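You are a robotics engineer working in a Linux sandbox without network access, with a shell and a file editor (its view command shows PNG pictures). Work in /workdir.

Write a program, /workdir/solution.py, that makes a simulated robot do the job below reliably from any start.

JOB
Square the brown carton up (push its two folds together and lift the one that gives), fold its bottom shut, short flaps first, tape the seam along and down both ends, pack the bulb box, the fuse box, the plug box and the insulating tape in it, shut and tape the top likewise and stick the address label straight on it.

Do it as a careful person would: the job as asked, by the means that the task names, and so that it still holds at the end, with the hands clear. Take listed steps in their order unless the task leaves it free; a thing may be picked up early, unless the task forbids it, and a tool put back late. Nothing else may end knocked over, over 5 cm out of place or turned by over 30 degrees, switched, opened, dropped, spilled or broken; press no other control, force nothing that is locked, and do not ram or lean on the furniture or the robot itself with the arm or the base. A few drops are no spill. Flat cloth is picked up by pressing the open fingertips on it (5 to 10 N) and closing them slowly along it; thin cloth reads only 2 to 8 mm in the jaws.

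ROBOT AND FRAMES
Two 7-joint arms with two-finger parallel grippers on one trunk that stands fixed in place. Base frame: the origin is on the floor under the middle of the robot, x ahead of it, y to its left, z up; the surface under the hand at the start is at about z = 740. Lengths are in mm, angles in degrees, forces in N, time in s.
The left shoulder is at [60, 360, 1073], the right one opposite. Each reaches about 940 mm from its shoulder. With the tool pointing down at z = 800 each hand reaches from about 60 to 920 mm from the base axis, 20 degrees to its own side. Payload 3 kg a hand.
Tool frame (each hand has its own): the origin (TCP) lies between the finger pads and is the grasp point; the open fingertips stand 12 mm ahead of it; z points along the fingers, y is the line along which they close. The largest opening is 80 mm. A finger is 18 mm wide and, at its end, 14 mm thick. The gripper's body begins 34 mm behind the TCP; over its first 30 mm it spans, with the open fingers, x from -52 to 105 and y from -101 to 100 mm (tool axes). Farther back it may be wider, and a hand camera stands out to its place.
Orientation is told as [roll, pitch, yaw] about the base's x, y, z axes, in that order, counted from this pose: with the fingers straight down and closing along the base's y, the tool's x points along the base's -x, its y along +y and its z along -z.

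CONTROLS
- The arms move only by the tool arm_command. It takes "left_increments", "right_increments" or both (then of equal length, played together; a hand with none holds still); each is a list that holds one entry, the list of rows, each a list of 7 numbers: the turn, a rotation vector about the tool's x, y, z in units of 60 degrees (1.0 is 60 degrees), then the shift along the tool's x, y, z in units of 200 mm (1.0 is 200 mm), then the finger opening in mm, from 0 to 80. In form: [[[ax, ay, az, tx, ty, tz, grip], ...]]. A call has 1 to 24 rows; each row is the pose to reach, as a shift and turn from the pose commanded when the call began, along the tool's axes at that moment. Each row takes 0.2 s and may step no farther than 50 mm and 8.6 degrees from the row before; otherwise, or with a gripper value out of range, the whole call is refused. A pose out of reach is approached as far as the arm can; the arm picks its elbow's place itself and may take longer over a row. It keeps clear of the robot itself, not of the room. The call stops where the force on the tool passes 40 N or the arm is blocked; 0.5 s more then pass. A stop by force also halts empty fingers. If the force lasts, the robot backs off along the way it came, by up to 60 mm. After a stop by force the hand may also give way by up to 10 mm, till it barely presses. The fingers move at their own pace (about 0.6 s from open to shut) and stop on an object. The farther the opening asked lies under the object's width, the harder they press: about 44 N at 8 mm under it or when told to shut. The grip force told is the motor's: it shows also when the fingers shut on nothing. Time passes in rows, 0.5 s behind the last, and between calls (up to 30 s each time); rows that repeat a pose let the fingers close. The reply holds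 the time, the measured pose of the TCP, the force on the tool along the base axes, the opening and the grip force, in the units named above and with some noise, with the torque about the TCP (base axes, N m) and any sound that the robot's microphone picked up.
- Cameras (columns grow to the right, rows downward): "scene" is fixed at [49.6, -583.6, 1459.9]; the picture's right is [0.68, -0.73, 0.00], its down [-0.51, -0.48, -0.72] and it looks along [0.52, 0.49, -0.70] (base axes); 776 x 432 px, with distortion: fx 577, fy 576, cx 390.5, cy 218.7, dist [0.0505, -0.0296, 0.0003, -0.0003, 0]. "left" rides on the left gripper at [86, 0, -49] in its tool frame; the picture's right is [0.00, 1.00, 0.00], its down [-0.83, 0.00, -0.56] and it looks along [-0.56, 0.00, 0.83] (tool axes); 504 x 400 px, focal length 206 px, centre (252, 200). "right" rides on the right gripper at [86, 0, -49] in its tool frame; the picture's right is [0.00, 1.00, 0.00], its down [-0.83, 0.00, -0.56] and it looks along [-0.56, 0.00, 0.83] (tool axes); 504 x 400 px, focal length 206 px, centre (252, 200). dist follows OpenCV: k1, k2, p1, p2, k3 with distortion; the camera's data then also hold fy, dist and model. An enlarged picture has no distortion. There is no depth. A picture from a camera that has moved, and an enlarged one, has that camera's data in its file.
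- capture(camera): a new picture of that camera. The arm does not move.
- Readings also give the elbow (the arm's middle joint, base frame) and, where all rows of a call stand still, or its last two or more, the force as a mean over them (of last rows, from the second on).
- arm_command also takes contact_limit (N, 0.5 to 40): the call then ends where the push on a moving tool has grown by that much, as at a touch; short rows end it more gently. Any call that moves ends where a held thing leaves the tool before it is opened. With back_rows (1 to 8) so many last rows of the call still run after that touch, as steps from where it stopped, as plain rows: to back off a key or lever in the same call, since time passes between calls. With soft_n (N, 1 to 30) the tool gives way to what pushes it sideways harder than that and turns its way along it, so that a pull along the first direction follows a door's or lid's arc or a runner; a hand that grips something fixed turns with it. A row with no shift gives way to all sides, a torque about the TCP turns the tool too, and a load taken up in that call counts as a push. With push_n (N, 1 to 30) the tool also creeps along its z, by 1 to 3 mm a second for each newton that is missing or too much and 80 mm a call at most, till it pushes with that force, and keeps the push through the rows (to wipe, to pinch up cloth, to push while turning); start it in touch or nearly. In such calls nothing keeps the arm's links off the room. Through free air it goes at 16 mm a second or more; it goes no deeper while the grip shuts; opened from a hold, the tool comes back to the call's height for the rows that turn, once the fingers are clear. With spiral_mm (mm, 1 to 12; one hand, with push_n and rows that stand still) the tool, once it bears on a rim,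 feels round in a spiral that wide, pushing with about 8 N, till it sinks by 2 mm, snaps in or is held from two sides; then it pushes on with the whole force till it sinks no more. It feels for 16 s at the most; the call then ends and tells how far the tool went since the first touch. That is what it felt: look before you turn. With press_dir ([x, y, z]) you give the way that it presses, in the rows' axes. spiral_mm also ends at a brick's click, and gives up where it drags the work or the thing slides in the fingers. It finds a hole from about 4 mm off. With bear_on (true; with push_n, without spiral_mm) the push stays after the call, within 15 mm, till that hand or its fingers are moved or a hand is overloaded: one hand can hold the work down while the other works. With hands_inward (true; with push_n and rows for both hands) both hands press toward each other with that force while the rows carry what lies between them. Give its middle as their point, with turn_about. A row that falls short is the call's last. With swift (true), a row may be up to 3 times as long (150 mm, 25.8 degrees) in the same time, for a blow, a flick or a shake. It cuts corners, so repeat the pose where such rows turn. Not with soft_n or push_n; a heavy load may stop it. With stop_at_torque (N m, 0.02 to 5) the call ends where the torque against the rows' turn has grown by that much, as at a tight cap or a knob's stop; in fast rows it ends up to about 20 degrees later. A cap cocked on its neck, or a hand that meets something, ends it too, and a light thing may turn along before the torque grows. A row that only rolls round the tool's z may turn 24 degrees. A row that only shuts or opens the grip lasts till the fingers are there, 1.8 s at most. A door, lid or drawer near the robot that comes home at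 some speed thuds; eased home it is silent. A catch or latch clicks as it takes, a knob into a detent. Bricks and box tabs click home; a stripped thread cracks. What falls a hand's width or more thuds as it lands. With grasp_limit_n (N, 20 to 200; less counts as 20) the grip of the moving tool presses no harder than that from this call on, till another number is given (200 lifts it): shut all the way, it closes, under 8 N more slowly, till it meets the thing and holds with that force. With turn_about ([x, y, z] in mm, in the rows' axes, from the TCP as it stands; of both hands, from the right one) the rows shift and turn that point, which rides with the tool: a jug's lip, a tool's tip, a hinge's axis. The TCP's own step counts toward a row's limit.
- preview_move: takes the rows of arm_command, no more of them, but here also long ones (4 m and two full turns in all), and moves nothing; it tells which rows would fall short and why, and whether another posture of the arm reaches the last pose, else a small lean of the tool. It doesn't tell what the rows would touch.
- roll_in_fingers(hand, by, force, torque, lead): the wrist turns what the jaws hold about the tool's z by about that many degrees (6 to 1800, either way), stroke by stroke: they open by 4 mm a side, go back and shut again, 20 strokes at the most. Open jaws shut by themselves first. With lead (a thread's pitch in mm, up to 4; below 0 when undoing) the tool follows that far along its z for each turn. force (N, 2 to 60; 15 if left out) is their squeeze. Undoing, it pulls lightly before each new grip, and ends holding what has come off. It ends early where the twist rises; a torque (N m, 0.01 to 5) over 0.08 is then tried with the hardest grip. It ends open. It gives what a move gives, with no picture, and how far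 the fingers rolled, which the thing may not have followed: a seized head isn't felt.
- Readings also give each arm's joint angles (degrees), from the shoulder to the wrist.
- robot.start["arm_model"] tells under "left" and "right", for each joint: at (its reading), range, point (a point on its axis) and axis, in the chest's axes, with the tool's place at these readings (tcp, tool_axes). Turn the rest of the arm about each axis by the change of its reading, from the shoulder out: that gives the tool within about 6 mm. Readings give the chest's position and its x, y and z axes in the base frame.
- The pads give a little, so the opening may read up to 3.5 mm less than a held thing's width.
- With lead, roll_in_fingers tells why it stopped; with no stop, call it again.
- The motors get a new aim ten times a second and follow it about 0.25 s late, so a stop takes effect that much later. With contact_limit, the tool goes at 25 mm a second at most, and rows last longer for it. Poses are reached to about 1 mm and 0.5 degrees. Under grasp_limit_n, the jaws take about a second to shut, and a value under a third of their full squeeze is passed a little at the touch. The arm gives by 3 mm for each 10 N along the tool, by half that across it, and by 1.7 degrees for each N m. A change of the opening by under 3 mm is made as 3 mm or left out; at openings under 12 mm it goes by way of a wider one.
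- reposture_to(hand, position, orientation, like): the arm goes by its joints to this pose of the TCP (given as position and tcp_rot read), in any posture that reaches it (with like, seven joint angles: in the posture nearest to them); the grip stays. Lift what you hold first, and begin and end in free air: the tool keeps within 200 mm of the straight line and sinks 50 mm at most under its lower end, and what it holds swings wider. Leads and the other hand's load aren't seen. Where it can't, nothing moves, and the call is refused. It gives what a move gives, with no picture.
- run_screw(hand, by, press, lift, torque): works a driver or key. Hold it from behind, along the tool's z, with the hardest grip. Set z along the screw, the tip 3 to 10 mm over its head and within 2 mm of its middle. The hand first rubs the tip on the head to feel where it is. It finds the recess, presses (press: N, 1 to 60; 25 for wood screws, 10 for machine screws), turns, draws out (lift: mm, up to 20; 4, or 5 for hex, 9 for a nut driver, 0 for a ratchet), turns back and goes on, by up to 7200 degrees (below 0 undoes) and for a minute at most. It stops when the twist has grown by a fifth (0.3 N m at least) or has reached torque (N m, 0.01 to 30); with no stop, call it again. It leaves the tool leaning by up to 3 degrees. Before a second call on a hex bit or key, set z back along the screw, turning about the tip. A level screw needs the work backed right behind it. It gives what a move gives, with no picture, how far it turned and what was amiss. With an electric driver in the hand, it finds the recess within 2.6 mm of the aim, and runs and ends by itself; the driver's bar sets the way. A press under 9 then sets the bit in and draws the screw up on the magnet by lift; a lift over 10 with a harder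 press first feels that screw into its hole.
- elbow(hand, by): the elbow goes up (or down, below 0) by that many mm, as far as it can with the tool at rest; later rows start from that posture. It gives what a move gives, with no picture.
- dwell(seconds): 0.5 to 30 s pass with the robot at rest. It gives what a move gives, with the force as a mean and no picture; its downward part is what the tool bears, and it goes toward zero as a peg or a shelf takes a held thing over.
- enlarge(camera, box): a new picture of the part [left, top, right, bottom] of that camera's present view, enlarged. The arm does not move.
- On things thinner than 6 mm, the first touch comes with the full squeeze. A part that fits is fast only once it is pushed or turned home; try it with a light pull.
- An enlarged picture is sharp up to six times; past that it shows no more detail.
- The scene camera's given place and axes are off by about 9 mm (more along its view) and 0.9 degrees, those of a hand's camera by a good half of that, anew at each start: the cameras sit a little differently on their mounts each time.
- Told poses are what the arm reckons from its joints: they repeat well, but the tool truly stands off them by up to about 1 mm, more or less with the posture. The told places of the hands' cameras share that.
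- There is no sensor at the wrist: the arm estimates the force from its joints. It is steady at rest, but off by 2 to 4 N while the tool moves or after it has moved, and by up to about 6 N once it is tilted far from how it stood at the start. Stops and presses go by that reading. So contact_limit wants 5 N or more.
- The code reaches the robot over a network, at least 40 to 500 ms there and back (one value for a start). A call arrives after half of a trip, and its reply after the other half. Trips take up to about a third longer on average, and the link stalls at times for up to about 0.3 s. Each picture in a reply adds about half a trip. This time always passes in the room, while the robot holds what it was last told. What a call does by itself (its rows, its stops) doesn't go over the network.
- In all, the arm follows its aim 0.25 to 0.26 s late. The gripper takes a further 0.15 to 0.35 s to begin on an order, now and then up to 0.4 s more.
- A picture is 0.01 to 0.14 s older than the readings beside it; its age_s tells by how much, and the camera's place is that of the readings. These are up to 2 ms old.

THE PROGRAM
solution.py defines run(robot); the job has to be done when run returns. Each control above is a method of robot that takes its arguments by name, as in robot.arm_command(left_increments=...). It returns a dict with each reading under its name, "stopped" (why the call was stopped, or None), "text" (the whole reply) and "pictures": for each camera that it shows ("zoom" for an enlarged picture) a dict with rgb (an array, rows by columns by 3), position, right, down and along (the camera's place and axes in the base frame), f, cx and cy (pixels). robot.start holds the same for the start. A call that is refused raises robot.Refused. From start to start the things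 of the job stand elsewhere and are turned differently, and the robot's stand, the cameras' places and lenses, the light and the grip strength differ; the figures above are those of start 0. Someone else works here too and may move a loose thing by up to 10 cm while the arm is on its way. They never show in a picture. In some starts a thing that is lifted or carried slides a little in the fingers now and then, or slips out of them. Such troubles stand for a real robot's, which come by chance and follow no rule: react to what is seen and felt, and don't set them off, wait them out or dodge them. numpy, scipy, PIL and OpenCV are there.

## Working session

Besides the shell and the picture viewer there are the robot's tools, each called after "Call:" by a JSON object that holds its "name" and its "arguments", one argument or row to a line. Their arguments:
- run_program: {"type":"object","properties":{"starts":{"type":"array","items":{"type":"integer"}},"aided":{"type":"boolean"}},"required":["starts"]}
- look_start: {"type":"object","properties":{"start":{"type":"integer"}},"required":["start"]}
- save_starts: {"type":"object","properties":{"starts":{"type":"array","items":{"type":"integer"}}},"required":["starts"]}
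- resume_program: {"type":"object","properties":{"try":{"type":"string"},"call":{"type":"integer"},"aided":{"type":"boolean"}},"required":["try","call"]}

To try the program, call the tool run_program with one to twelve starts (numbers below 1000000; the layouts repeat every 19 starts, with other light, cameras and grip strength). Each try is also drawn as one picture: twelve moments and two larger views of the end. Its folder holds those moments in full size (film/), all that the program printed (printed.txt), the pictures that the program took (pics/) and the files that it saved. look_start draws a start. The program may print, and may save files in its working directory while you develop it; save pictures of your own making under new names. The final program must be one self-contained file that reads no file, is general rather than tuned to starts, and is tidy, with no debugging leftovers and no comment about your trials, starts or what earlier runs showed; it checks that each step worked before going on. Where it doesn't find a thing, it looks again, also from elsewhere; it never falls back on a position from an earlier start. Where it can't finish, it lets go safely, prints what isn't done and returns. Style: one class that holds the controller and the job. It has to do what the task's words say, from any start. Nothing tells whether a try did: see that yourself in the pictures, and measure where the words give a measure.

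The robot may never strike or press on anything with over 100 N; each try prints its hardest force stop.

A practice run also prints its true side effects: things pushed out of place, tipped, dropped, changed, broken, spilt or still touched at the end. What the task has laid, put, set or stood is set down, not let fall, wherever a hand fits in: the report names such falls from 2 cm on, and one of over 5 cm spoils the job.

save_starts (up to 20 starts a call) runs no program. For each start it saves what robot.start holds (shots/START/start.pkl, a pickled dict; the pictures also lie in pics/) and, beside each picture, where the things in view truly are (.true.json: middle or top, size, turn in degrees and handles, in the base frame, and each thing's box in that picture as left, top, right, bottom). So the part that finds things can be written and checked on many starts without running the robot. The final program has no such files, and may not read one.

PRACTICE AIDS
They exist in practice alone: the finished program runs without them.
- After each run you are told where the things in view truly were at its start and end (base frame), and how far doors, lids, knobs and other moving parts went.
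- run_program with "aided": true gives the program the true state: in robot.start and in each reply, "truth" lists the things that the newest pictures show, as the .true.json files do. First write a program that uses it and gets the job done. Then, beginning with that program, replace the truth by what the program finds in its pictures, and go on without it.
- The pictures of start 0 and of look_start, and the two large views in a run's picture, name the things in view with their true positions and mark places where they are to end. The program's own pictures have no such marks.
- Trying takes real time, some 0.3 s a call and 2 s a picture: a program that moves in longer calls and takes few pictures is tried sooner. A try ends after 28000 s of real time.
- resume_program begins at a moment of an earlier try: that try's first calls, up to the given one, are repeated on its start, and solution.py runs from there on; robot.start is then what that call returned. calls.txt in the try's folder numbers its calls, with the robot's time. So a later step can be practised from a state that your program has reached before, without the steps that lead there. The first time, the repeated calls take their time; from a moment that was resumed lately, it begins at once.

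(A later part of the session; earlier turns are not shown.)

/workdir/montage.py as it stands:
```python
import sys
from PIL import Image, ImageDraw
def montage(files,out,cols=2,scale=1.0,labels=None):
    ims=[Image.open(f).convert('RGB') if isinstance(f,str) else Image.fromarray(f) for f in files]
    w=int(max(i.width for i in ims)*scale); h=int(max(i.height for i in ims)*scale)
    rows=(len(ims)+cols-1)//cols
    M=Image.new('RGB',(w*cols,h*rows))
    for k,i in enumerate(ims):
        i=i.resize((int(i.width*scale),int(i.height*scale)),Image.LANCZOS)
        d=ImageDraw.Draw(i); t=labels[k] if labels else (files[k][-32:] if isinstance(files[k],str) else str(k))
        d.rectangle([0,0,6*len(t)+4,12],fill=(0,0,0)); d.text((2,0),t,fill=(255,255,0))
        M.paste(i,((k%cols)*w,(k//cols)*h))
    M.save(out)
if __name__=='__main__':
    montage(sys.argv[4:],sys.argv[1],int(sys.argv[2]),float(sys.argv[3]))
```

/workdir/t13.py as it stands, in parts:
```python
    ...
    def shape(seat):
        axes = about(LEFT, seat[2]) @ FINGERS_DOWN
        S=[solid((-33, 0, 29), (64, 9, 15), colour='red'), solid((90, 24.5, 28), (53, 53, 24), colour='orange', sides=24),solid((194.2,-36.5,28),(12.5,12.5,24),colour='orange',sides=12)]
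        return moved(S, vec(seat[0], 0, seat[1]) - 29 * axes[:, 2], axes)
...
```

Call:
{"name": "run_program", "arguments": {
  "starts": [164,165,166,167,168,169,170,171,172,173],
  "aided": false
}}

```text
start 164: the program ran to its end; ended at 1361 s after 696 calls; force stops 0; side effects: none; picture: runs/124_start164/film.png
truly, at the start (base frame, mm): brown carton middle [424.0, -189.0, 742.0], turned -104.0 degrees; bulb box middle [297.0, 30.0, 760.0], turned -114.0 degrees; brown carton inside top [381.0, -178.0, 818.0], turned -104.0 degrees; fuse box middle [392.0, 141.0, 752.0], turned 32.0 degrees; plug box middle [387.0, 53.0, 760.0], turned 161.0 degrees; insulating tape middle [622.0, -60.0, 749.0], turned -52.0 degrees; address label middle [575.0, 74.0, 815.0], turned -79.0 degrees; brown carton back top flap middle [475.0, -355.0, 751.0], turned to 0.0 degrees (shut 90.0, open 0.0); label feeder middle [601.0, 79.0, 777.0], turned -79.0 degrees; brown carton back wall middle [389.0, -334.0, 751.0], turned to 178.0 degrees (shut 90.0, open 0.0); brown carton front top flap middle [511.0, -210.0, 742.0], turned to 0.0 degrees (shut 90.0, open 0.0); red tape gun middle [515.0, -551.0, 769.0], turned 25.0 degrees; brown carton left top flap middle [515.0, -175.0, 748.0], turned to 0.0 degrees (shut 90.0, open 0.0); box file middle [813.0, 65.0, 890.0], turned -88.0 degrees; brown carton left wall middle [433.0, -154.0, 748.0], turned to 2.0 degrees (shut 90.0, open 0.0); brown carton back bottom flap middle [302.0, -313.0, 751.0], turned to 0.0 degrees (shut 90.0, open 0.0)
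truly, at the end (base frame, mm): brown carton middle [559.0, -241.0, 792.0], turned -140.0 degrees; brown carton inside top [510.0, -182.0, 748.0], turned -140.0 degrees; insulating tape middle [535.0, -215.0, 793.0], turned 162.0 degrees; address label middle [488.0, -155.0, 845.0], turned -50.0 degrees; red tape gun middle [516.0, -547.0, 769.0], turned 24.0 degrees
truly, parts that move: brown carton back top flap turns from 90 (shut) to 0 (open) degrees: 0 at the start, -87.9 to 90.3 on the way, 90.3 at the end; brown carton back wall turns from 90 (shut) to 0 (open) degrees: 178 at the start, 46 to 178 on the way, 91.6 at the end; brown carton front top flap turns from 90 (shut) to 0 (open) degrees: 0 at the start, -86.6 to 90.3 on the way, 90.2 at the end; brown carton left top flap turns from 90 (shut) to 0 (open) degrees: 0 at the start, 0 to 147.5 on the way, 90 at the end; brown carton left wall turns from 90 (shut) to 0 (open) degrees: 2 at the start, 2 to 134 on the way, 88.4 at the end; brown carton back bottom flap turns from 90 (shut) to 0 (open) degrees: 0 at the start, -0.1 to 90.3 on the way, 90 at the end; brown carton front bottom flap turns from 90 (shut) to 0 (open) degrees: 0 at the start, 0 to 90.3 on the way, 90 at the end; brown carton left bottom flap turns from 90 (shut) to 0 (open) degrees: 0 at the start, 0 to 148.4 on the way, 89.7 at the end
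Trouble: stopped in row 6 (right hand): the held thing left the tool; the commanded pose is now the measured one

start 165: the program ran to its end; ended at 1904 s after 944 calls; force stops 2, the hardest at 53 N; side effects: none; picture: runs/124_start165/film.png
truly, at the start (base frame, mm): brown carton middle [621.0, -154.0, 742.0], turned -91.0 degrees; bulb box middle [577.0, 95.0, 760.0], turned 3.0 degrees; brown carton inside top [576.0, -153.0, 818.0], turned -91.0 degrees; fuse box middle [505.0, 190.0, 752.0], turned -87.0 degrees; plug box middle [641.0, 180.0, 760.0], turned -59.0 degrees; insulating tape middle [575.0, 21.0, 749.0], turned -105.0 degrees; address label middle [738.0, 99.0, 815.0], turned -82.0 degrees; brown carton back bottom flap middle [529.0, -302.0, 751.0], turned to 0.0 degrees (shut 90.0, open 0.0); brown carton right bottom flap middle [533.0, -337.0, 744.0], turned to -0.0 degrees (shut 90.0, open 0.0); brown carton front bottom flap middle [532.0, -152.0, 742.0], turned to 0.0 degrees (shut 90.0, open 0.0); brown carton left bottom flap middle [537.0, -117.0, 748.0], turned to 0.0 degrees (shut 90.0, open 0.0); brown carton back wall middle [618.0, -304.0, 751.0], turned to 178.0 degrees (shut 90.0, open 0.0); brown carton right wall middle [618.0, -339.0, 744.0], turned to 2.0 degrees (shut 90.0, open 0.0); brown carton left wall middle [622.0, -119.0, 748.0], turned to 2.0 degrees (shut 90.0, open 0.0); brown carton back top flap middle [707.0, -305.0, 751.0], turned to 0.0 degrees (shut 90.0, open 0.0); label feeder middle [764.0, 102.0, 777.0], turned -82.0 degrees
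truly, at the end (base frame, mm): brown carton middle [509.0, 35.0, 792.0], turned 29.0 degrees; bulb box middle [564.0, -59.0, 764.0], turned -63.0 degrees; brown carton inside top [546.0, -32.0, 748.0], turned 29.0 degrees; plug box middle [527.0, 12.0, 764.0], turned 28.0 degrees; insulating tape middle [527.0, 11.0, 793.0], turned 42.0 degrees; address label middle [738.0, 99.0, 815.0], turned -82.0 degrees
truly, parts that move: brown carton back bottom flap turns from 90 (shut) to 0 (open) degrees: 0 at the start, 0 to 90.3 on the way, 90 at the end; brown carton right bottom flap turns from 90 (shut) to 0 (open) degrees: -0 at the start, -0.2 to 148.4 on the way, 89.7 at the end; brown carton front bottom flap turns from 90 (shut) to 0 (open) degrees: 0 at the start, 0 to 90.2 on the way, 90 at the end; brown carton left bottom flap turns from 90 (shut) to 0 (open) degrees: 0 at the start, -0.3 to 147.4 on the way, 89.7 at the end; brown carton back wall turns from 90 (shut) to 0 (open) degrees: 178 at the start, 46.2 to 178 on the way, 91.5 at the end; brown carton right wall turns from 90 (shut) to 0 (open) degrees: 2 at the start, 2 to 133.8 on the way, 88.5 at the end; brown carton left wall turns from 90 (shut) to 0 (open) degrees: 2 at the start, 2 to 133.8 on the way, 88.5 at the end; brown carton back top flap turns from 90 (shut) to 0 (open) degrees: 0 at the start, -88.2 to 87 on the way, 40 at the end
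Backing off: stopped in row 11 (left hand): the force on the tool passed its limit at 44 N (the readings are from after the stop); the commanded pose is now the measured one
Trouble: the insulating tape does not go down
Trouble: the tape does not stick
Trouble: stopped in row 2 (left hand): the force on the tool passed its limit at 53 N (the readings are from after the stop); the commanded pose is now the measured one
Trouble: the hand feels nothing where it should
Trouble: the tape does not stick
Not done: taping the top, sticking the label on, putting the tape gun back.

start 166: the program ran to its end; ended at 1388 s after 698 calls; force stops 0; side effects: none; picture: runs/124_start166/film.png
truly, at the start (base frame, mm): brown carton middle [518.0, -21.0, 742.0], turned 177.0 degrees; bulb box middle [343.0, 160.0, 760.0], turned -4.0 degrees; brown carton inside top [520.0, 24.0, 818.0], turned 177.0 degrees; fuse box middle [312.0, 276.0, 752.0], turned -47.0 degrees; plug box middle [444.0, 294.0, 760.0], turned -137.0 degrees; insulating tape middle [453.0, 160.0, 749.0], turned 90.0 degrees; address label middle [558.0, 225.0, 815.0], turned -90.0 degrees; brown carton left top flap middle [548.0, -107.0, 748.0], turned to 0.0 degrees (shut 90.0, open 0.0); label feeder middle [584.0, 225.0, 777.0], turned -90.0 degrees; brown carton front top flap middle [513.0, -109.0, 742.0], turned to 0.0 degrees (shut 90.0, open 0.0); brown carton left wall middle [553.0, -23.0, 748.0], turned to 2.0 degrees (shut 90.0, open 0.0); carton leaflet middle [797.0, -105.0, 873.0], turned -90.0 degrees; box file middle [813.0, 215.0, 890.0], turned -88.0 degrees; brown carton back top flap middle [363.0, -101.0, 751.0], turned to 0.0 degrees (shut 90.0,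 open 0.0); brown carton left bottom flap middle [557.0, 62.0, 748.0], turned to 0.0 degrees (shut 90.0, open 0.0); brown carton back wall middle [368.0, -12.0, 751.0], turned to 178.0 degrees (shut 90.0, open 0.0)
truly, at the end (base frame, mm): brown carton middle [496.0, -90.0, 792.0], turned 30.0 degrees; brown carton inside top [534.0, -157.0, 748.0], turned 30.0 degrees; insulating tape middle [516.0, -119.0, 793.0], turned -153.0 degrees; address label middle [524.0, -121.0, 845.0], turned -60.0 degrees; red tape gun middle [457.0, -427.0, 769.0], turned 10.0 degrees
truly, parts that move: brown carton left top flap turns from 90 (shut) to 0 (open) degrees: 0 at the start, 0 to 147.4 on the way, 90 at the end; brown carton front top flap turns from 90 (shut) to 0 (open) degrees: 0 at the start, -86.8 to 90.3 on the way, 90.3 at the end; brown carton left wall turns from 90 (shut) to 0 (open) degrees: 2 at the start, 2 to 134.4 on the way, 88.1 at the end; brown carton back top flap turns from 90 (shut) to 0 (open) degrees: 0 at the start, -87.7 to 90.3 on the way, 90.2 at the end; brown carton left bottom flap turns from 90 (shut) to 0 (open) degrees: 0 at the start, 0 to 146.4 on the way, 89.7 at the end; brown carton back wall turns from 90 (shut) to 0 (open) degrees: 178 at the start, 45.6 to 178 on the way, 91.9 at the end; brown carton right top flap turns from 90 (shut) to 0 (open) degrees: -0 at the start, -0.1 to 145.5 on the way, 90 at the end; brown carton right wall turns from 90 (shut) to 0 (open) degrees: 2 at the start, 2 to 134.4 on the way, 88.1 at the end

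start 167: the program ran to its end; ended at 1472 s after 659 calls; force stops 0; side effects: none; picture: runs/124_start167/film.png
truly, at the start (base frame, mm): brown carton middle [427.0, -180.0, 742.0], turned -83.0 degrees; bulb box middle [330.0, 7.0, 760.0], turned -36.0 degrees; brown carton inside top [383.0, -186.0, 818.0], turned -83.0 degrees; fuse box middle [395.0, 105.0, 752.0], turned -99.0 degrees; plug box middle [560.0, 116.0, 760.0], turned -168.0 degrees; insulating tape middle [430.0, 17.0, 749.0], turned 88.0 degrees; address label middle [575.0, -6.0, 815.0], turned -111.0 degrees; brown carton back wall middle [445.0, -329.0, 751.0], turned to 178.0 degrees (shut 90.0, open 0.0); brown carton right wall middle [449.0, -364.0, 744.0], turned to 2.0 degrees (shut 90.0, open 0.0); brown carton back top flap middle [533.0, -319.0, 751.0], turned to 0.0 degrees (shut 90.0, open 0.0); brown carton right top flap middle [533.0, -354.0, 744.0], turned to -0.0 degrees (shut 90.0, open 0.0); brown carton back bottom flap middle [356.0, -340.0, 751.0], turned to 0.0 degrees (shut 90.0, open 0.0); brown carton right bottom flap middle [364.0, -374.0, 744.0], turned to -0.0 degrees (shut 90.0, open 0.0); label feeder middle [599.0, -15.0, 777.0], turned -111.0 degrees; brown carton front top flap middle [515.0, -170.0, 742.0], turned to 0.0 degrees (shut 90.0, open 0.0); brown carton left wall middle [423.0, -145.0, 748.0], turned to 2.0 degrees (shut 90.0, open 0.0)
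truly, at the end (base frame, mm): brown carton middle [480.0, -196.0, 792.0], turned 30.0 degrees; address label middle [508.0, -226.0, 845.0], turned -60.0 degrees; brown carton left top flap middle [456.0, -296.0, 839.0], turned to 90.2 degrees (shut 90.0, open 0.0); red tape gun middle [526.0, -570.0, 769.0], turned 10.0 degrees; brown carton left wall middle [424.0, -317.0, 792.0], turned to 87.6 degrees (shut 90.0, open 0.0); brown carton back top flap middle [542.0, -293.0, 843.0], turned to 90.2 degrees (shut 90.0, open 0.0)
truly, parts that move: brown carton back wall turns from 90 (shut) to 0 (open) degrees: 178 at the start, 46.3 to 178 on the way, 92.4 at the end; brown carton right wall turns from 90 (shut) to 0 (open) degrees: 2 at the start, 2 to 133.7 on the way, 87.6 at the end; brown carton back top flap turns from 90 (shut) to 0 (open) degrees: 0 at the start, -87.7 to 90.3 on the way, 90.2 at the end; brown carton right top flap turns from 90 (shut) to 0 (open) degrees: -0 at the start, -0 to 147.5 on the way, 90 at the end; brown carton back bottom flap turns from 90 (shut) to 0 (open) degrees: 0 at the start, 0 to 90.3 on the way, 90 at the end; brown carton right bottom flap turns from 90 (shut) to 0 (open) degrees: -0 at the start, -0 to 149.1 on the way, 89.7 at the end; brown carton front top flap turns from 90 (shut) to 0 (open) degrees: 0 at the start, -87.6 to 90.3 on the way, 90.3 at the end; brown carton left wall turns from 90 (shut) to 0 (open) degrees: 2 at the start, 2 to 133.7 on the way, 87.6 at the end

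start 168: the program ran to its end; ended at 1490 s after 773 calls; force stops 0; side effects: none; picture: runs/124_start168/film.png
truly, at the start (base frame, mm): brown carton middle [476.0, -148.0, 742.0], turned -96.0 degrees; bulb box middle [393.0, 10.0, 760.0], turned -4.0 degrees; brown carton inside top [431.0, -143.0, 818.0], turned -96.0 degrees; fuse box middle [368.0, 87.0, 752.0], turned -72.0 degrees; plug box middle [477.0, 128.0, 760.0], turned 150.0 degrees; insulating tape middle [503.0, 10.0, 749.0], turned 90.0 degrees; address label middle [608.0, 75.0, 815.0], turned -90.0 degrees; brown carton back top flap middle [548.0, -307.0, 751.0], turned to 0.0 degrees (shut 90.0, open 0.0); brown carton front top flap middle [564.0, -158.0, 742.0], turned to 0.0 degrees (shut 90.0, open 0.0); brown carton left top flap middle [564.0, -122.0, 748.0], turned to 0.0 degrees (shut 90.0, open 0.0); brown carton back wall middle [459.0, -297.0, 751.0], turned to 178.0 degrees (shut 90.0, open 0.0); brown carton right top flap middle [540.0, -341.0, 744.0], turned to -0.0 degrees (shut 90.0, open 0.0); brown carton left wall middle [480.0, -113.0, 748.0], turned to 2.0 degrees (shut 90.0, open 0.0); brown carton right wall middle [455.0, -332.0, 744.0], turned to 2.0 degrees (shut 90.0, open 0.0); box file middle [863.0, 65.0, 890.0], turned -88.0 degrees; brown carton back bottom flap middle [371.0, -287.0, 751.0], turned to 0.0 degrees (shut 90.0, open 0.0)
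truly, at the end (base frame, mm): brown carton middle [473.0, -203.0, 792.0], turned 30.0 degrees; plug box middle [494.0, -229.0, 763.0], turned 30.0 degrees; insulating tape middle [493.0, -229.0, 793.0], turned -149.0 degrees; address label middle [497.0, -235.0, 845.0], turned -60.0 degrees; brown carton left top flap middle [449.0, -304.0, 839.0], turned to 90.0 degrees (shut 90.0, open 0.0); red tape gun middle [517.0, -574.0, 769.0], turned 9.0 degrees; brown carton left wall middle [417.0, -324.0, 792.0], turned to 87.7 degrees (shut 90.0, open 0.0); brown carton back top flap middle [536.0, -301.0, 843.0], turned to 90.2 degrees (shut 90.0, open 0.0)
truly, parts that move: brown carton back top flap turns from 90 (shut) to 0 (open) degrees: 0 at the start, -87.8 to 90.3 on the way, 90.2 at the end; brown carton front top flap turns from 90 (shut) to 0 (open) degrees: 0 at the start, -86.5 to 90.3 on the way, 90.3 at the end; brown carton left top flap turns from 90 (shut) to 0 (open) degrees: 0 at the start, 0 to 148.3 on the way, 90 at the end; brown carton back wall turns from 90 (shut) to 0 (open) degrees: 178 at the start, 46.3 to 178 on the way, 92.3 at the end; brown carton right top flap turns from 90 (shut) to 0 (open) degrees: -0 at the start, -0 to 147.8 on the way, 90 at the end; brown carton left wall turns from 90 (shut) to 0 (open) degrees: 2 at the start, 2 to 133.7 on the way, 87.7 at the end; brown carton right wall turns from 90 (shut) to 0 (open) degrees: 2 at the start, 2 to 133.7 on the way, 87.7 at the end; brown carton back bottom flap turns from 90 (shut) to 0 (open) degrees: 0 at the start, -0.4 to 90.3 on the way, 90 at the end
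Trouble: the tape does not stick

start 169: the program ran to its end; ended at 1384 s after 663 calls; force stops 0; side effects: none; picture: runs/124_start169/film.png
truly, at the start (base frame, mm): brown carton middle [433.0, -130.0, 742.0], turned -90.0 degrees; bulb box middle [299.0, 27.0, 760.0], turned 84.0 degrees; brown carton inside top [388.0, -130.0, 818.0], turned -90.0 degrees; fuse box middle [293.0, 169.0, 752.0], turned 81.0 degrees; plug box middle [434.0, 36.0, 760.0], turned 38.0 degrees; insulating tape middle [594.0, -35.0, 749.0], turned 126.0 degrees; address label middle [558.0, 125.0, 815.0], turned -90.0 degrees; label feeder middle [584.0, 125.0, 777.0], turned -90.0 degrees; brown carton back top flap middle [522.0, -280.0, 751.0], turned to 0.0 degrees (shut 90.0, open 0.0); box file middle [813.0, 115.0, 890.0], turned -88.0 degrees; brown carton back wall middle [433.0, -280.0, 751.0], turned to 178.0 degrees (shut 90.0, open 0.0); brown carton right top flap middle [518.0, -315.0, 744.0], turned to -0.0 degrees (shut 90.0, open 0.0); brown carton front top flap middle [522.0, -130.0, 742.0], turned to 0.0 degrees (shut 90.0, open 0.0); brown carton right wall middle [433.0, -315.0, 744.0], turned to 2.0 degrees (shut 90.0, open 0.0); brown carton left top flap middle [518.0, -95.0, 748.0], turned to 0.0 degrees (shut 90.0, open 0.0); brown carton left wall middle [433.0, -95.0, 748.0], turned to 2.0 degrees (shut 90.0, open 0.0)
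truly, at the end (base frame, mm): brown carton middle [459.0, -129.0, 792.0], turned 40.0 degrees; plug box middle [480.0, -149.0, 763.0], turned -141.0 degrees; insulating tape middle [481.0, -151.0, 793.0], turned -48.0 degrees; address label middle [492.0, -156.0, 845.0], turned -50.0 degrees; red tape gun middle [466.0, -530.0, 769.0], turned 10.0 degrees
truly, parts that move: brown carton back top flap turns from 90 (shut) to 0 (open) degrees: 0 at the start, -88.8 to 90.3 on the way, 90.2 at the end; brown carton back wall turns from 90 (shut) to 0 (open) degrees: 178 at the start, 46 to 178 on the way, 91 at the end; brown carton right top flap turns from 90 (shut) to 0 (open) degrees: -0 at the start, -0 to 148.1 on the way, 90 at the end; brown carton front top flap turns from 90 (shut) to 0 (open) degrees: 0 at the start, -87.5 to 90.3 on the way, 90.3 at the end; brown carton right wall turns from 90 (shut) to 0 (open) degrees: 2 at the start, 2 to 134 on the way, 89 at the end; brown carton left top flap turns from 90 (shut) to 0 (open) degrees: 0 at the start, 0 to 147.8 on the way, 90 at the end; brown carton left wall turns from 90 (shut) to 0 (open) degrees: 2 at the start, 2 to 134 on the way, 89 at the end; brown carton back bottom flap turns from 90 (shut) to 0 (open) degrees: 0 at the start, -0.2 to 90.4 on the way, 90 at the end

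start 170: the program ran to its end; ended at 1467 s after 734 calls; force stops 1, the hardest at 40 N; side effects: none; picture: runs/124_start170/film.png
truly, at the start (base frame, mm): brown carton middle [406.0, -115.0, 742.0], turned -95.0 degrees; bulb box middle [368.0, 110.0, 760.0], turned 101.0 degrees; brown carton inside top [362.0, -111.0, 818.0], turned -95.0 degrees; fuse box middle [310.0, 211.0, 752.0], turned -88.0 degrees; plug box middle [416.0, 237.0, 760.0], turned -5.0 degrees; insulating tape middle [454.0, 72.0, 749.0], turned 72.0 degrees; address label middle [573.0, 119.0, 815.0], turned -84.0 degrees; brown carton back top flap middle [483.0, -271.0, 751.0], turned to 0.0 degrees (shut 90.0, open 0.0); brown carton right top flap middle [476.0, -306.0, 744.0], turned to -0.0 degrees (shut 90.0, open 0.0); brown carton front top flap middle [495.0, -122.0, 742.0], turned to 0.0 degrees (shut 90.0, open 0.0); brown carton left top flap middle [494.0, -86.0, 748.0], turned to 0.0 degrees (shut 90.0, open 0.0); brown carton back wall middle [394.0, -264.0, 751.0], turned to 178.0 degrees (shut 90.0, open 0.0); label feeder middle [599.0, 121.0, 777.0], turned -84.0 degrees; brown carton right wall middle [391.0, -299.0, 744.0], turned to 2.0 degrees (shut 90.0, open 0.0); brown carton left wall middle [409.0, -80.0, 748.0], turned to 2.0 degrees (shut 90.0, open 0.0); carton leaflet middle [800.0, -195.0, 873.0], turned -85.0 degrees
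truly, at the end (base frame, mm): brown carton middle [482.0, -127.0, 792.0], turned 40.0 degrees; brown carton inside top [531.0, -186.0, 748.0], turned 40.0 degrees; insulating tape middle [504.0, -151.0, 793.0], turned -127.0 degrees; address label middle [511.0, -156.0, 845.0], turned -50.0 degrees; red tape gun middle [466.0, -466.0, 769.0], turned 8.0 degrees
truly, parts that move: brown carton back top flap turns from 90 (shut) to 0 (open) degrees: 0 at the start, -87.8 to 90.3 on the way, 90.2 at the end; brown carton right top flap turns from 90 (shut) to 0 (open) degrees: -0 at the start, -0 to 146 on the way, 89.9 at the end; brown carton front top flap turns from 90 (shut) to 0 (open) degrees: 0 at the start, -87.8 to 90.2 on the way, 90.2 at the end; brown carton left top flap turns from 90 (shut) to 0 (open) degrees: 0 at the start, 0 to 147 on the way, 89.9 at the end; brown carton back wall turns from 90 (shut) to 0 (open) degrees: 178 at the start, 46.3 to 178 on the way, 92 at the end; brown carton right wall turns from 90 (shut) to 0 (open) degrees: 2 at the start, 2 to 133.7 on the way, 88 at the end; brown carton left wall turns from 90 (shut) to 0 (open) degrees: 2 at the start, 2 to 133.7 on the way, 88 at the end; brown carton back bottom flap turns from 90 (shut) to 0 (open) degrees: 0 at the start, 0 to 90.4 on the way, 90 at the end
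Backing off: stopped in row 6 (right hand): the force on the tool passed its limit at 40 N (the readings are from after the stop); the commanded pose is now the measured one

start 171: the program ran to its end; ended at 1362 s after 645 calls; force stops 0; side effects: none; picture: runs/124_start171/film.png
truly, at the start (base frame, mm): brown carton middle [550.0, -158.0, 742.0], turned -116.0 degrees; bulb box middle [347.0, 17.0, 760.0], turned -76.0 degrees; brown carton inside top [510.0, -139.0, 818.0], turned -116.0 degrees; fuse box middle [394.0, 146.0, 752.0], turned 150.0 degrees; plug box middle [441.0, 56.0, 760.0], turned 168.0 degrees; insulating tape middle [579.0, 14.0, 749.0], turned 107.0 degrees; address label middle [592.0, 142.0, 815.0], turned -101.0 degrees; label feeder middle [618.0, 137.0, 777.0], turned -101.0 degrees; box file middle [863.0, 115.0, 890.0], turned -88.0 degrees; brown carton back bottom flap middle [404.0, -254.0, 751.0], turned to 0.0 degrees (shut 90.0, open 0.0); brown carton back wall middle [484.0, -293.0, 751.0], turned to 178.0 degrees (shut 90.0, open 0.0); brown carton front bottom flap middle [470.0, -119.0, 742.0], turned to 0.0 degrees (shut 90.0, open 0.0); brown carton left bottom flap middle [489.0, -89.0, 748.0], turned to 0.0 degrees (shut 90.0, open 0.0); brown carton left wall middle [566.0, -127.0, 748.0], turned to 2.0 degrees (shut 90.0, open 0.0); brown carton right bottom flap middle [392.0, -287.0, 744.0], turned to -0.0 degrees (shut 90.0, open 0.0); brown carton right wall middle [468.0, -325.0, 744.0], turned to 2.0 degrees (shut 90.0, open 0.0)
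truly, at the end (base frame, mm): brown carton middle [500.0, -105.0, 792.0], turned 30.0 degrees; bulb box middle [554.0, -195.0, 764.0], turned -60.0 degrees; plug box middle [519.0, -132.0, 763.0], turned 32.0 degrees; insulating tape middle [518.0, -134.0, 793.0], turned 134.0 degrees; address label middle [525.0, -135.0, 845.0], turned -60.0 degrees; red tape gun middle [499.0, -522.0, 769.0], turned 8.0 degrees
truly, parts that move: brown carton back bottom flap turns from 90 (shut) to 0 (open) degrees: 0 at the start, -0.2 to 90.3 on the way, 90 at the end; brown carton back wall turns from 90 (shut) to 0 (open) degrees: 178 at the start, 46.4 to 178 on the way, 91.1 at the end; brown carton front bottom flap turns from 90 (shut) to 0 (open) degrees: 0 at the start, 0 to 90.3 on the way, 90 at the end; brown carton left bottom flap turns from 90 (shut) to 0 (open) degrees: 0 at the start, 0 to 148.1 on the way, 89.7 at the end; brown carton left wall turns from 90 (shut) to 0 (open) degrees: 2 at the start, 2 to 133.6 on the way, 88.9 at the end; brown carton right bottom flap turns from 90 (shut) to 0 (open) degrees: -0 at the start, -0 to 149.3 on the way, 89.7 at the end; brown carton right wall turns from 90 (shut) to 0 (open) degrees: 2 at the start, 2 to 133.6 on the way, 88.9 at the end; brown carton back top flap turns from 90 (shut) to 0 (open) degrees: 0 at the start, -87 to 90.3 on the way, 90.2 at the end

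start 172: the program ran to its end; ended at 1420 s after 701 calls; force stops 0; side effects: none; picture: runs/124_start172/film.png
truly, at the start (base frame, mm): brown carton middle [483.0, -180.0, 742.0], turned -90.0 degrees; bulb box middle [356.0, -7.0, 760.0], turned -16.0 degrees; brown carton inside top [438.0, -180.0, 818.0], turned -90.0 degrees; fuse box middle [368.0, 104.0, 752.0], turned -15.0 degrees; plug box middle [505.0, 132.0, 760.0], turned 32.0 degrees; insulating tape middle [505.0, -36.0, 749.0], turned -77.0 degrees; address label middle [608.0, 75.0, 815.0], turned -90.0 degrees; label feeder middle [634.0, 75.0, 777.0], turned -90.0 degrees; brown carton back wall middle [483.0, -330.0, 751.0], turned to 178.0 degrees (shut 90.0, open 0.0); brown carton right wall middle [483.0, -365.0, 744.0], turned to 2.0 degrees (shut 90.0, open 0.0); brown carton back top flap middle [572.0, -330.0, 751.0], turned to 0.0 degrees (shut 90.0, open 0.0); brown carton right top flap middle [568.0, -365.0, 744.0], turned to -0.0 degrees (shut 90.0, open 0.0); brown carton right bottom flap middle [398.0, -365.0, 744.0], turned to -0.0 degrees (shut 90.0, open 0.0); brown carton back bottom flap middle [394.0, -330.0, 751.0], turned to 0.0 degrees (shut 90.0, open 0.0); box file middle [863.0, 65.0, 890.0], turned -88.0 degrees; red tape gun middle [507.0, -581.0, 769.0], turned 10.0 degrees
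truly, at the end (base frame, mm): brown carton middle [470.0, -195.0, 792.0], turned 30.0 degrees; insulating tape middle [489.0, -222.0, 793.0], turned 43.0 degrees; address label middle [496.0, -230.0, 845.0], turned -60.0 degrees; brown carton left top flap middle [446.0, -296.0, 839.0], turned to 90.0 degrees (shut 90.0, open 0.0); red tape gun middle [509.0, -578.0, 769.0], turned 9.0 degrees; brown carton left wall middle [413.0, -316.0, 792.0], turned to 88.1 degrees (shut 90.0, open 0.0); brown carton back top flap middle [531.0, -293.0, 843.0], turned to 90.2 degrees (shut 90.0, open 0.0)
truly, parts that move: brown carton back wall turns from 90 (shut) to 0 (open) degrees: 178 at the start, 46.4 to 178 on the way, 91.9 at the end; brown carton right wall turns from 90 (shut) to 0 (open) degrees: 2 at the start, 2 to 133.6 on the way, 88.1 at the end; brown carton back top flap turns from 90 (shut) to 0 (open) degrees: 0 at the start, -88.2 to 90.3 on the way, 90.2 at the end; brown carton right top flap turns from 90 (shut) to 0 (open) degrees: -0 at the start, -0 to 146.2 on the way, 89.9 at the end; brown carton right bottom flap turns from 90 (shut) to 0 (open) degrees: -0 at the start, -0 to 150.5 on the way, 89.7 at the end; brown carton back bottom flap turns from 90 (shut) to 0 (open) degrees: 0 at the start, 0 to 90.4 on the way, 90 at the end; brown carton front bottom flap turns from 90 (shut) to 0 (open) degrees: 0 at the start, 0 to 90.3 on the way, 90 at the end; brown carton left bottom flap turns from 90 (shut) to 0 (open) degrees: 0 at the start, 0 to 147.3 on the way, 89.7 at the end
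Trouble: stopped in row 4 (right hand): the held thing left the tool; the commanded pose is now the measured one

start 173: the program ran to its end; ended at 1490 s after 665 calls; force stops 0; side effects: none; picture: runs/124_start173/film.png
truly, at the start (base frame, mm): brown carton middle [506.0, -113.0, 742.0], turned -53.0 degrees; bulb box middle [366.0, 139.0, 760.0], turned -1.0 degrees; brown carton inside top [471.0, -140.0, 818.0], turned -53.0 degrees; fuse box middle [394.0, 218.0, 752.0], turned 35.0 degrees; plug box middle [495.0, 236.0, 760.0], turned 6.0 degrees; insulating tape middle [486.0, 127.0, 749.0], turned -88.0 degrees; address label middle [608.0, 143.0, 815.0], turned -88.0 degrees; label feeder middle [634.0, 144.0, 777.0], turned -88.0 degrees; brown carton back bottom flap middle [526.0, -286.0, 751.0], turned to 0.0 degrees (shut 90.0, open 0.0); brown carton back wall middle [597.0, -232.0, 751.0], turned to 178.0 degrees (shut 90.0, open 0.0); brown carton front bottom flap middle [435.0, -167.0, 742.0], turned to 0.0 degrees (shut 90.0, open 0.0); brown carton left bottom flap middle [417.0, -136.0, 748.0], turned to 0.0 degrees (shut 90.0, open 0.0); brown carton left wall middle [485.0, -85.0, 748.0], turned to 2.0 degrees (shut 90.0, open 0.0); brown carton back top flap middle [668.0, -178.0, 751.0], turned to 0.0 degrees (shut 90.0, open 0.0); brown carton front top flap middle [577.0, -59.0, 742.0], turned to 0.0 degrees (shut 90.0, open 0.0); brown carton left top flap middle [552.0, -33.0, 748.0], turned to 0.0 degrees (shut 90.0, open 0.0)
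truly, at the end (base frame, mm): brown carton middle [524.0, -93.0, 792.0], turned 29.0 degrees; brown carton inside top [561.0, -160.0, 748.0], turned 29.0 degrees; address label middle [547.0, -125.0, 845.0], turned -61.0 degrees; red tape gun middle [503.0, -455.0, 769.0], turned 16.0 degrees
truly, parts that move: brown carton back bottom flap turns from 90 (shut) to 0 (open) degrees: 0 at the start, -0.2 to 90.4 on the way, 90 at the end; brown carton back wall turns from 90 (shut) to 0 (open) degrees: 178 at the start, 46.1 to 178 on the way, 92 at the end; brown carton front bottom flap turns from 90 (shut) to 0 (open) degrees: 0 at the start, 0 to 90.3 on the way, 90 at the end; brown carton left bottom flap turns from 90 (shut) to 0 (open) degrees: 0 at the start, 0 to 149.9 on the way, 89.7 at the end; brown carton left wall turns from 90 (shut) to 0 (open) degrees: 2 at the start, 2 to 133.9 on the way, 88 at the end; brown carton back top flap turns from 90 (shut) to 0 (open) degrees: 0 at the start, -87.3 to 90.3 on the way, 90.2 at the end; brown carton front top flap turns from 90 (shut) to 0 (open) degrees: 0 at the start, -87.9 to 90.3 on the way, 90.2 at the end; brown carton left top flap turns from 90 (shut) to 0 (open) degrees: 0 at the start, 0 to 148 on the way, 89.9 at the end
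```

```bash
cd /workdir && ls runs/124_start164/film runs/124_start164/pics | tail -32 | tr '\n' ' '; cat show.py; python3 - <<'EOF'
import glob,cv2,numpy as np
ims=[]
for n in range(164,174):
    f=sorted(glob.glob(f'runs/124_start{n}/film/*.png'))[-1]; im=cv2.imread(f)
    h,w=im.shape[:2]; c=im[int(h*.1):int(h*.95),int(w*.18):int(w*.85)]; c=cv2.resize(c,(480,340)); c=(255*(c/255)**0.75).astype(np.uint8)
    cv2.putText(c,str(n),(5,20),0,0.7,(0,255,255),2); ims.append(c)
ims+=[ims[0]*0]*2
cv2.imwrite('v/a.png',np.vstack([np.hstack(ims[i:i+3]) for i in range(0,12,3)]))
EOF
```

```text
631_right.json 631_right.png 632_zoom.json 632_zoom.png 636_zoom.json 636_zoom.png 637_zoom.json 637_zoom.png 638_zoom.json 638_zoom.png 639_zoom.json 639_zoom.png 643_zoom.json 643_zoom.png 644_zoom.json 644_zoom.png 649_zoom.json 649_zoom.png 654_zoom.json 654_zoom.png 661_zoom.json 661_zoom.png 702_zoom.json 702_zoom.png 703_zoom.json 703_zoom.png 707_zoom.json 707_zoom.png 736_zoom.json 736_zoom.png 751_zoom.json 751_zoom.png import sys,glob,numpy as np
from PIL import Image
from montage import montage
# usage: show.py pattern cols scale gamma [slice] [run]
R=sorted(glob.glob('runs/*'))[-1] if len(sys.argv)<7 else glob.glob('runs/%s*'%sys.argv[6])[0]
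f=sorted(glob.glob(R+'/'+sys.argv[1]))
if len(sys.argv)>5: f=eval('f[%s]'%sys.argv[5]) if ':' in sys.argv[5] else [f[i] for i in eval('[%s]'%sys.argv[5])]
g=float(sys.argv[4])
montage([(255*(np.array(Image.open(x).convert('RGB'))/255)**g).astype('uint8') for x in f],'v/a.png',int(sys.argv[2]),float(sys.argv[3]),[x.split('/')[-1] for x in f])
```

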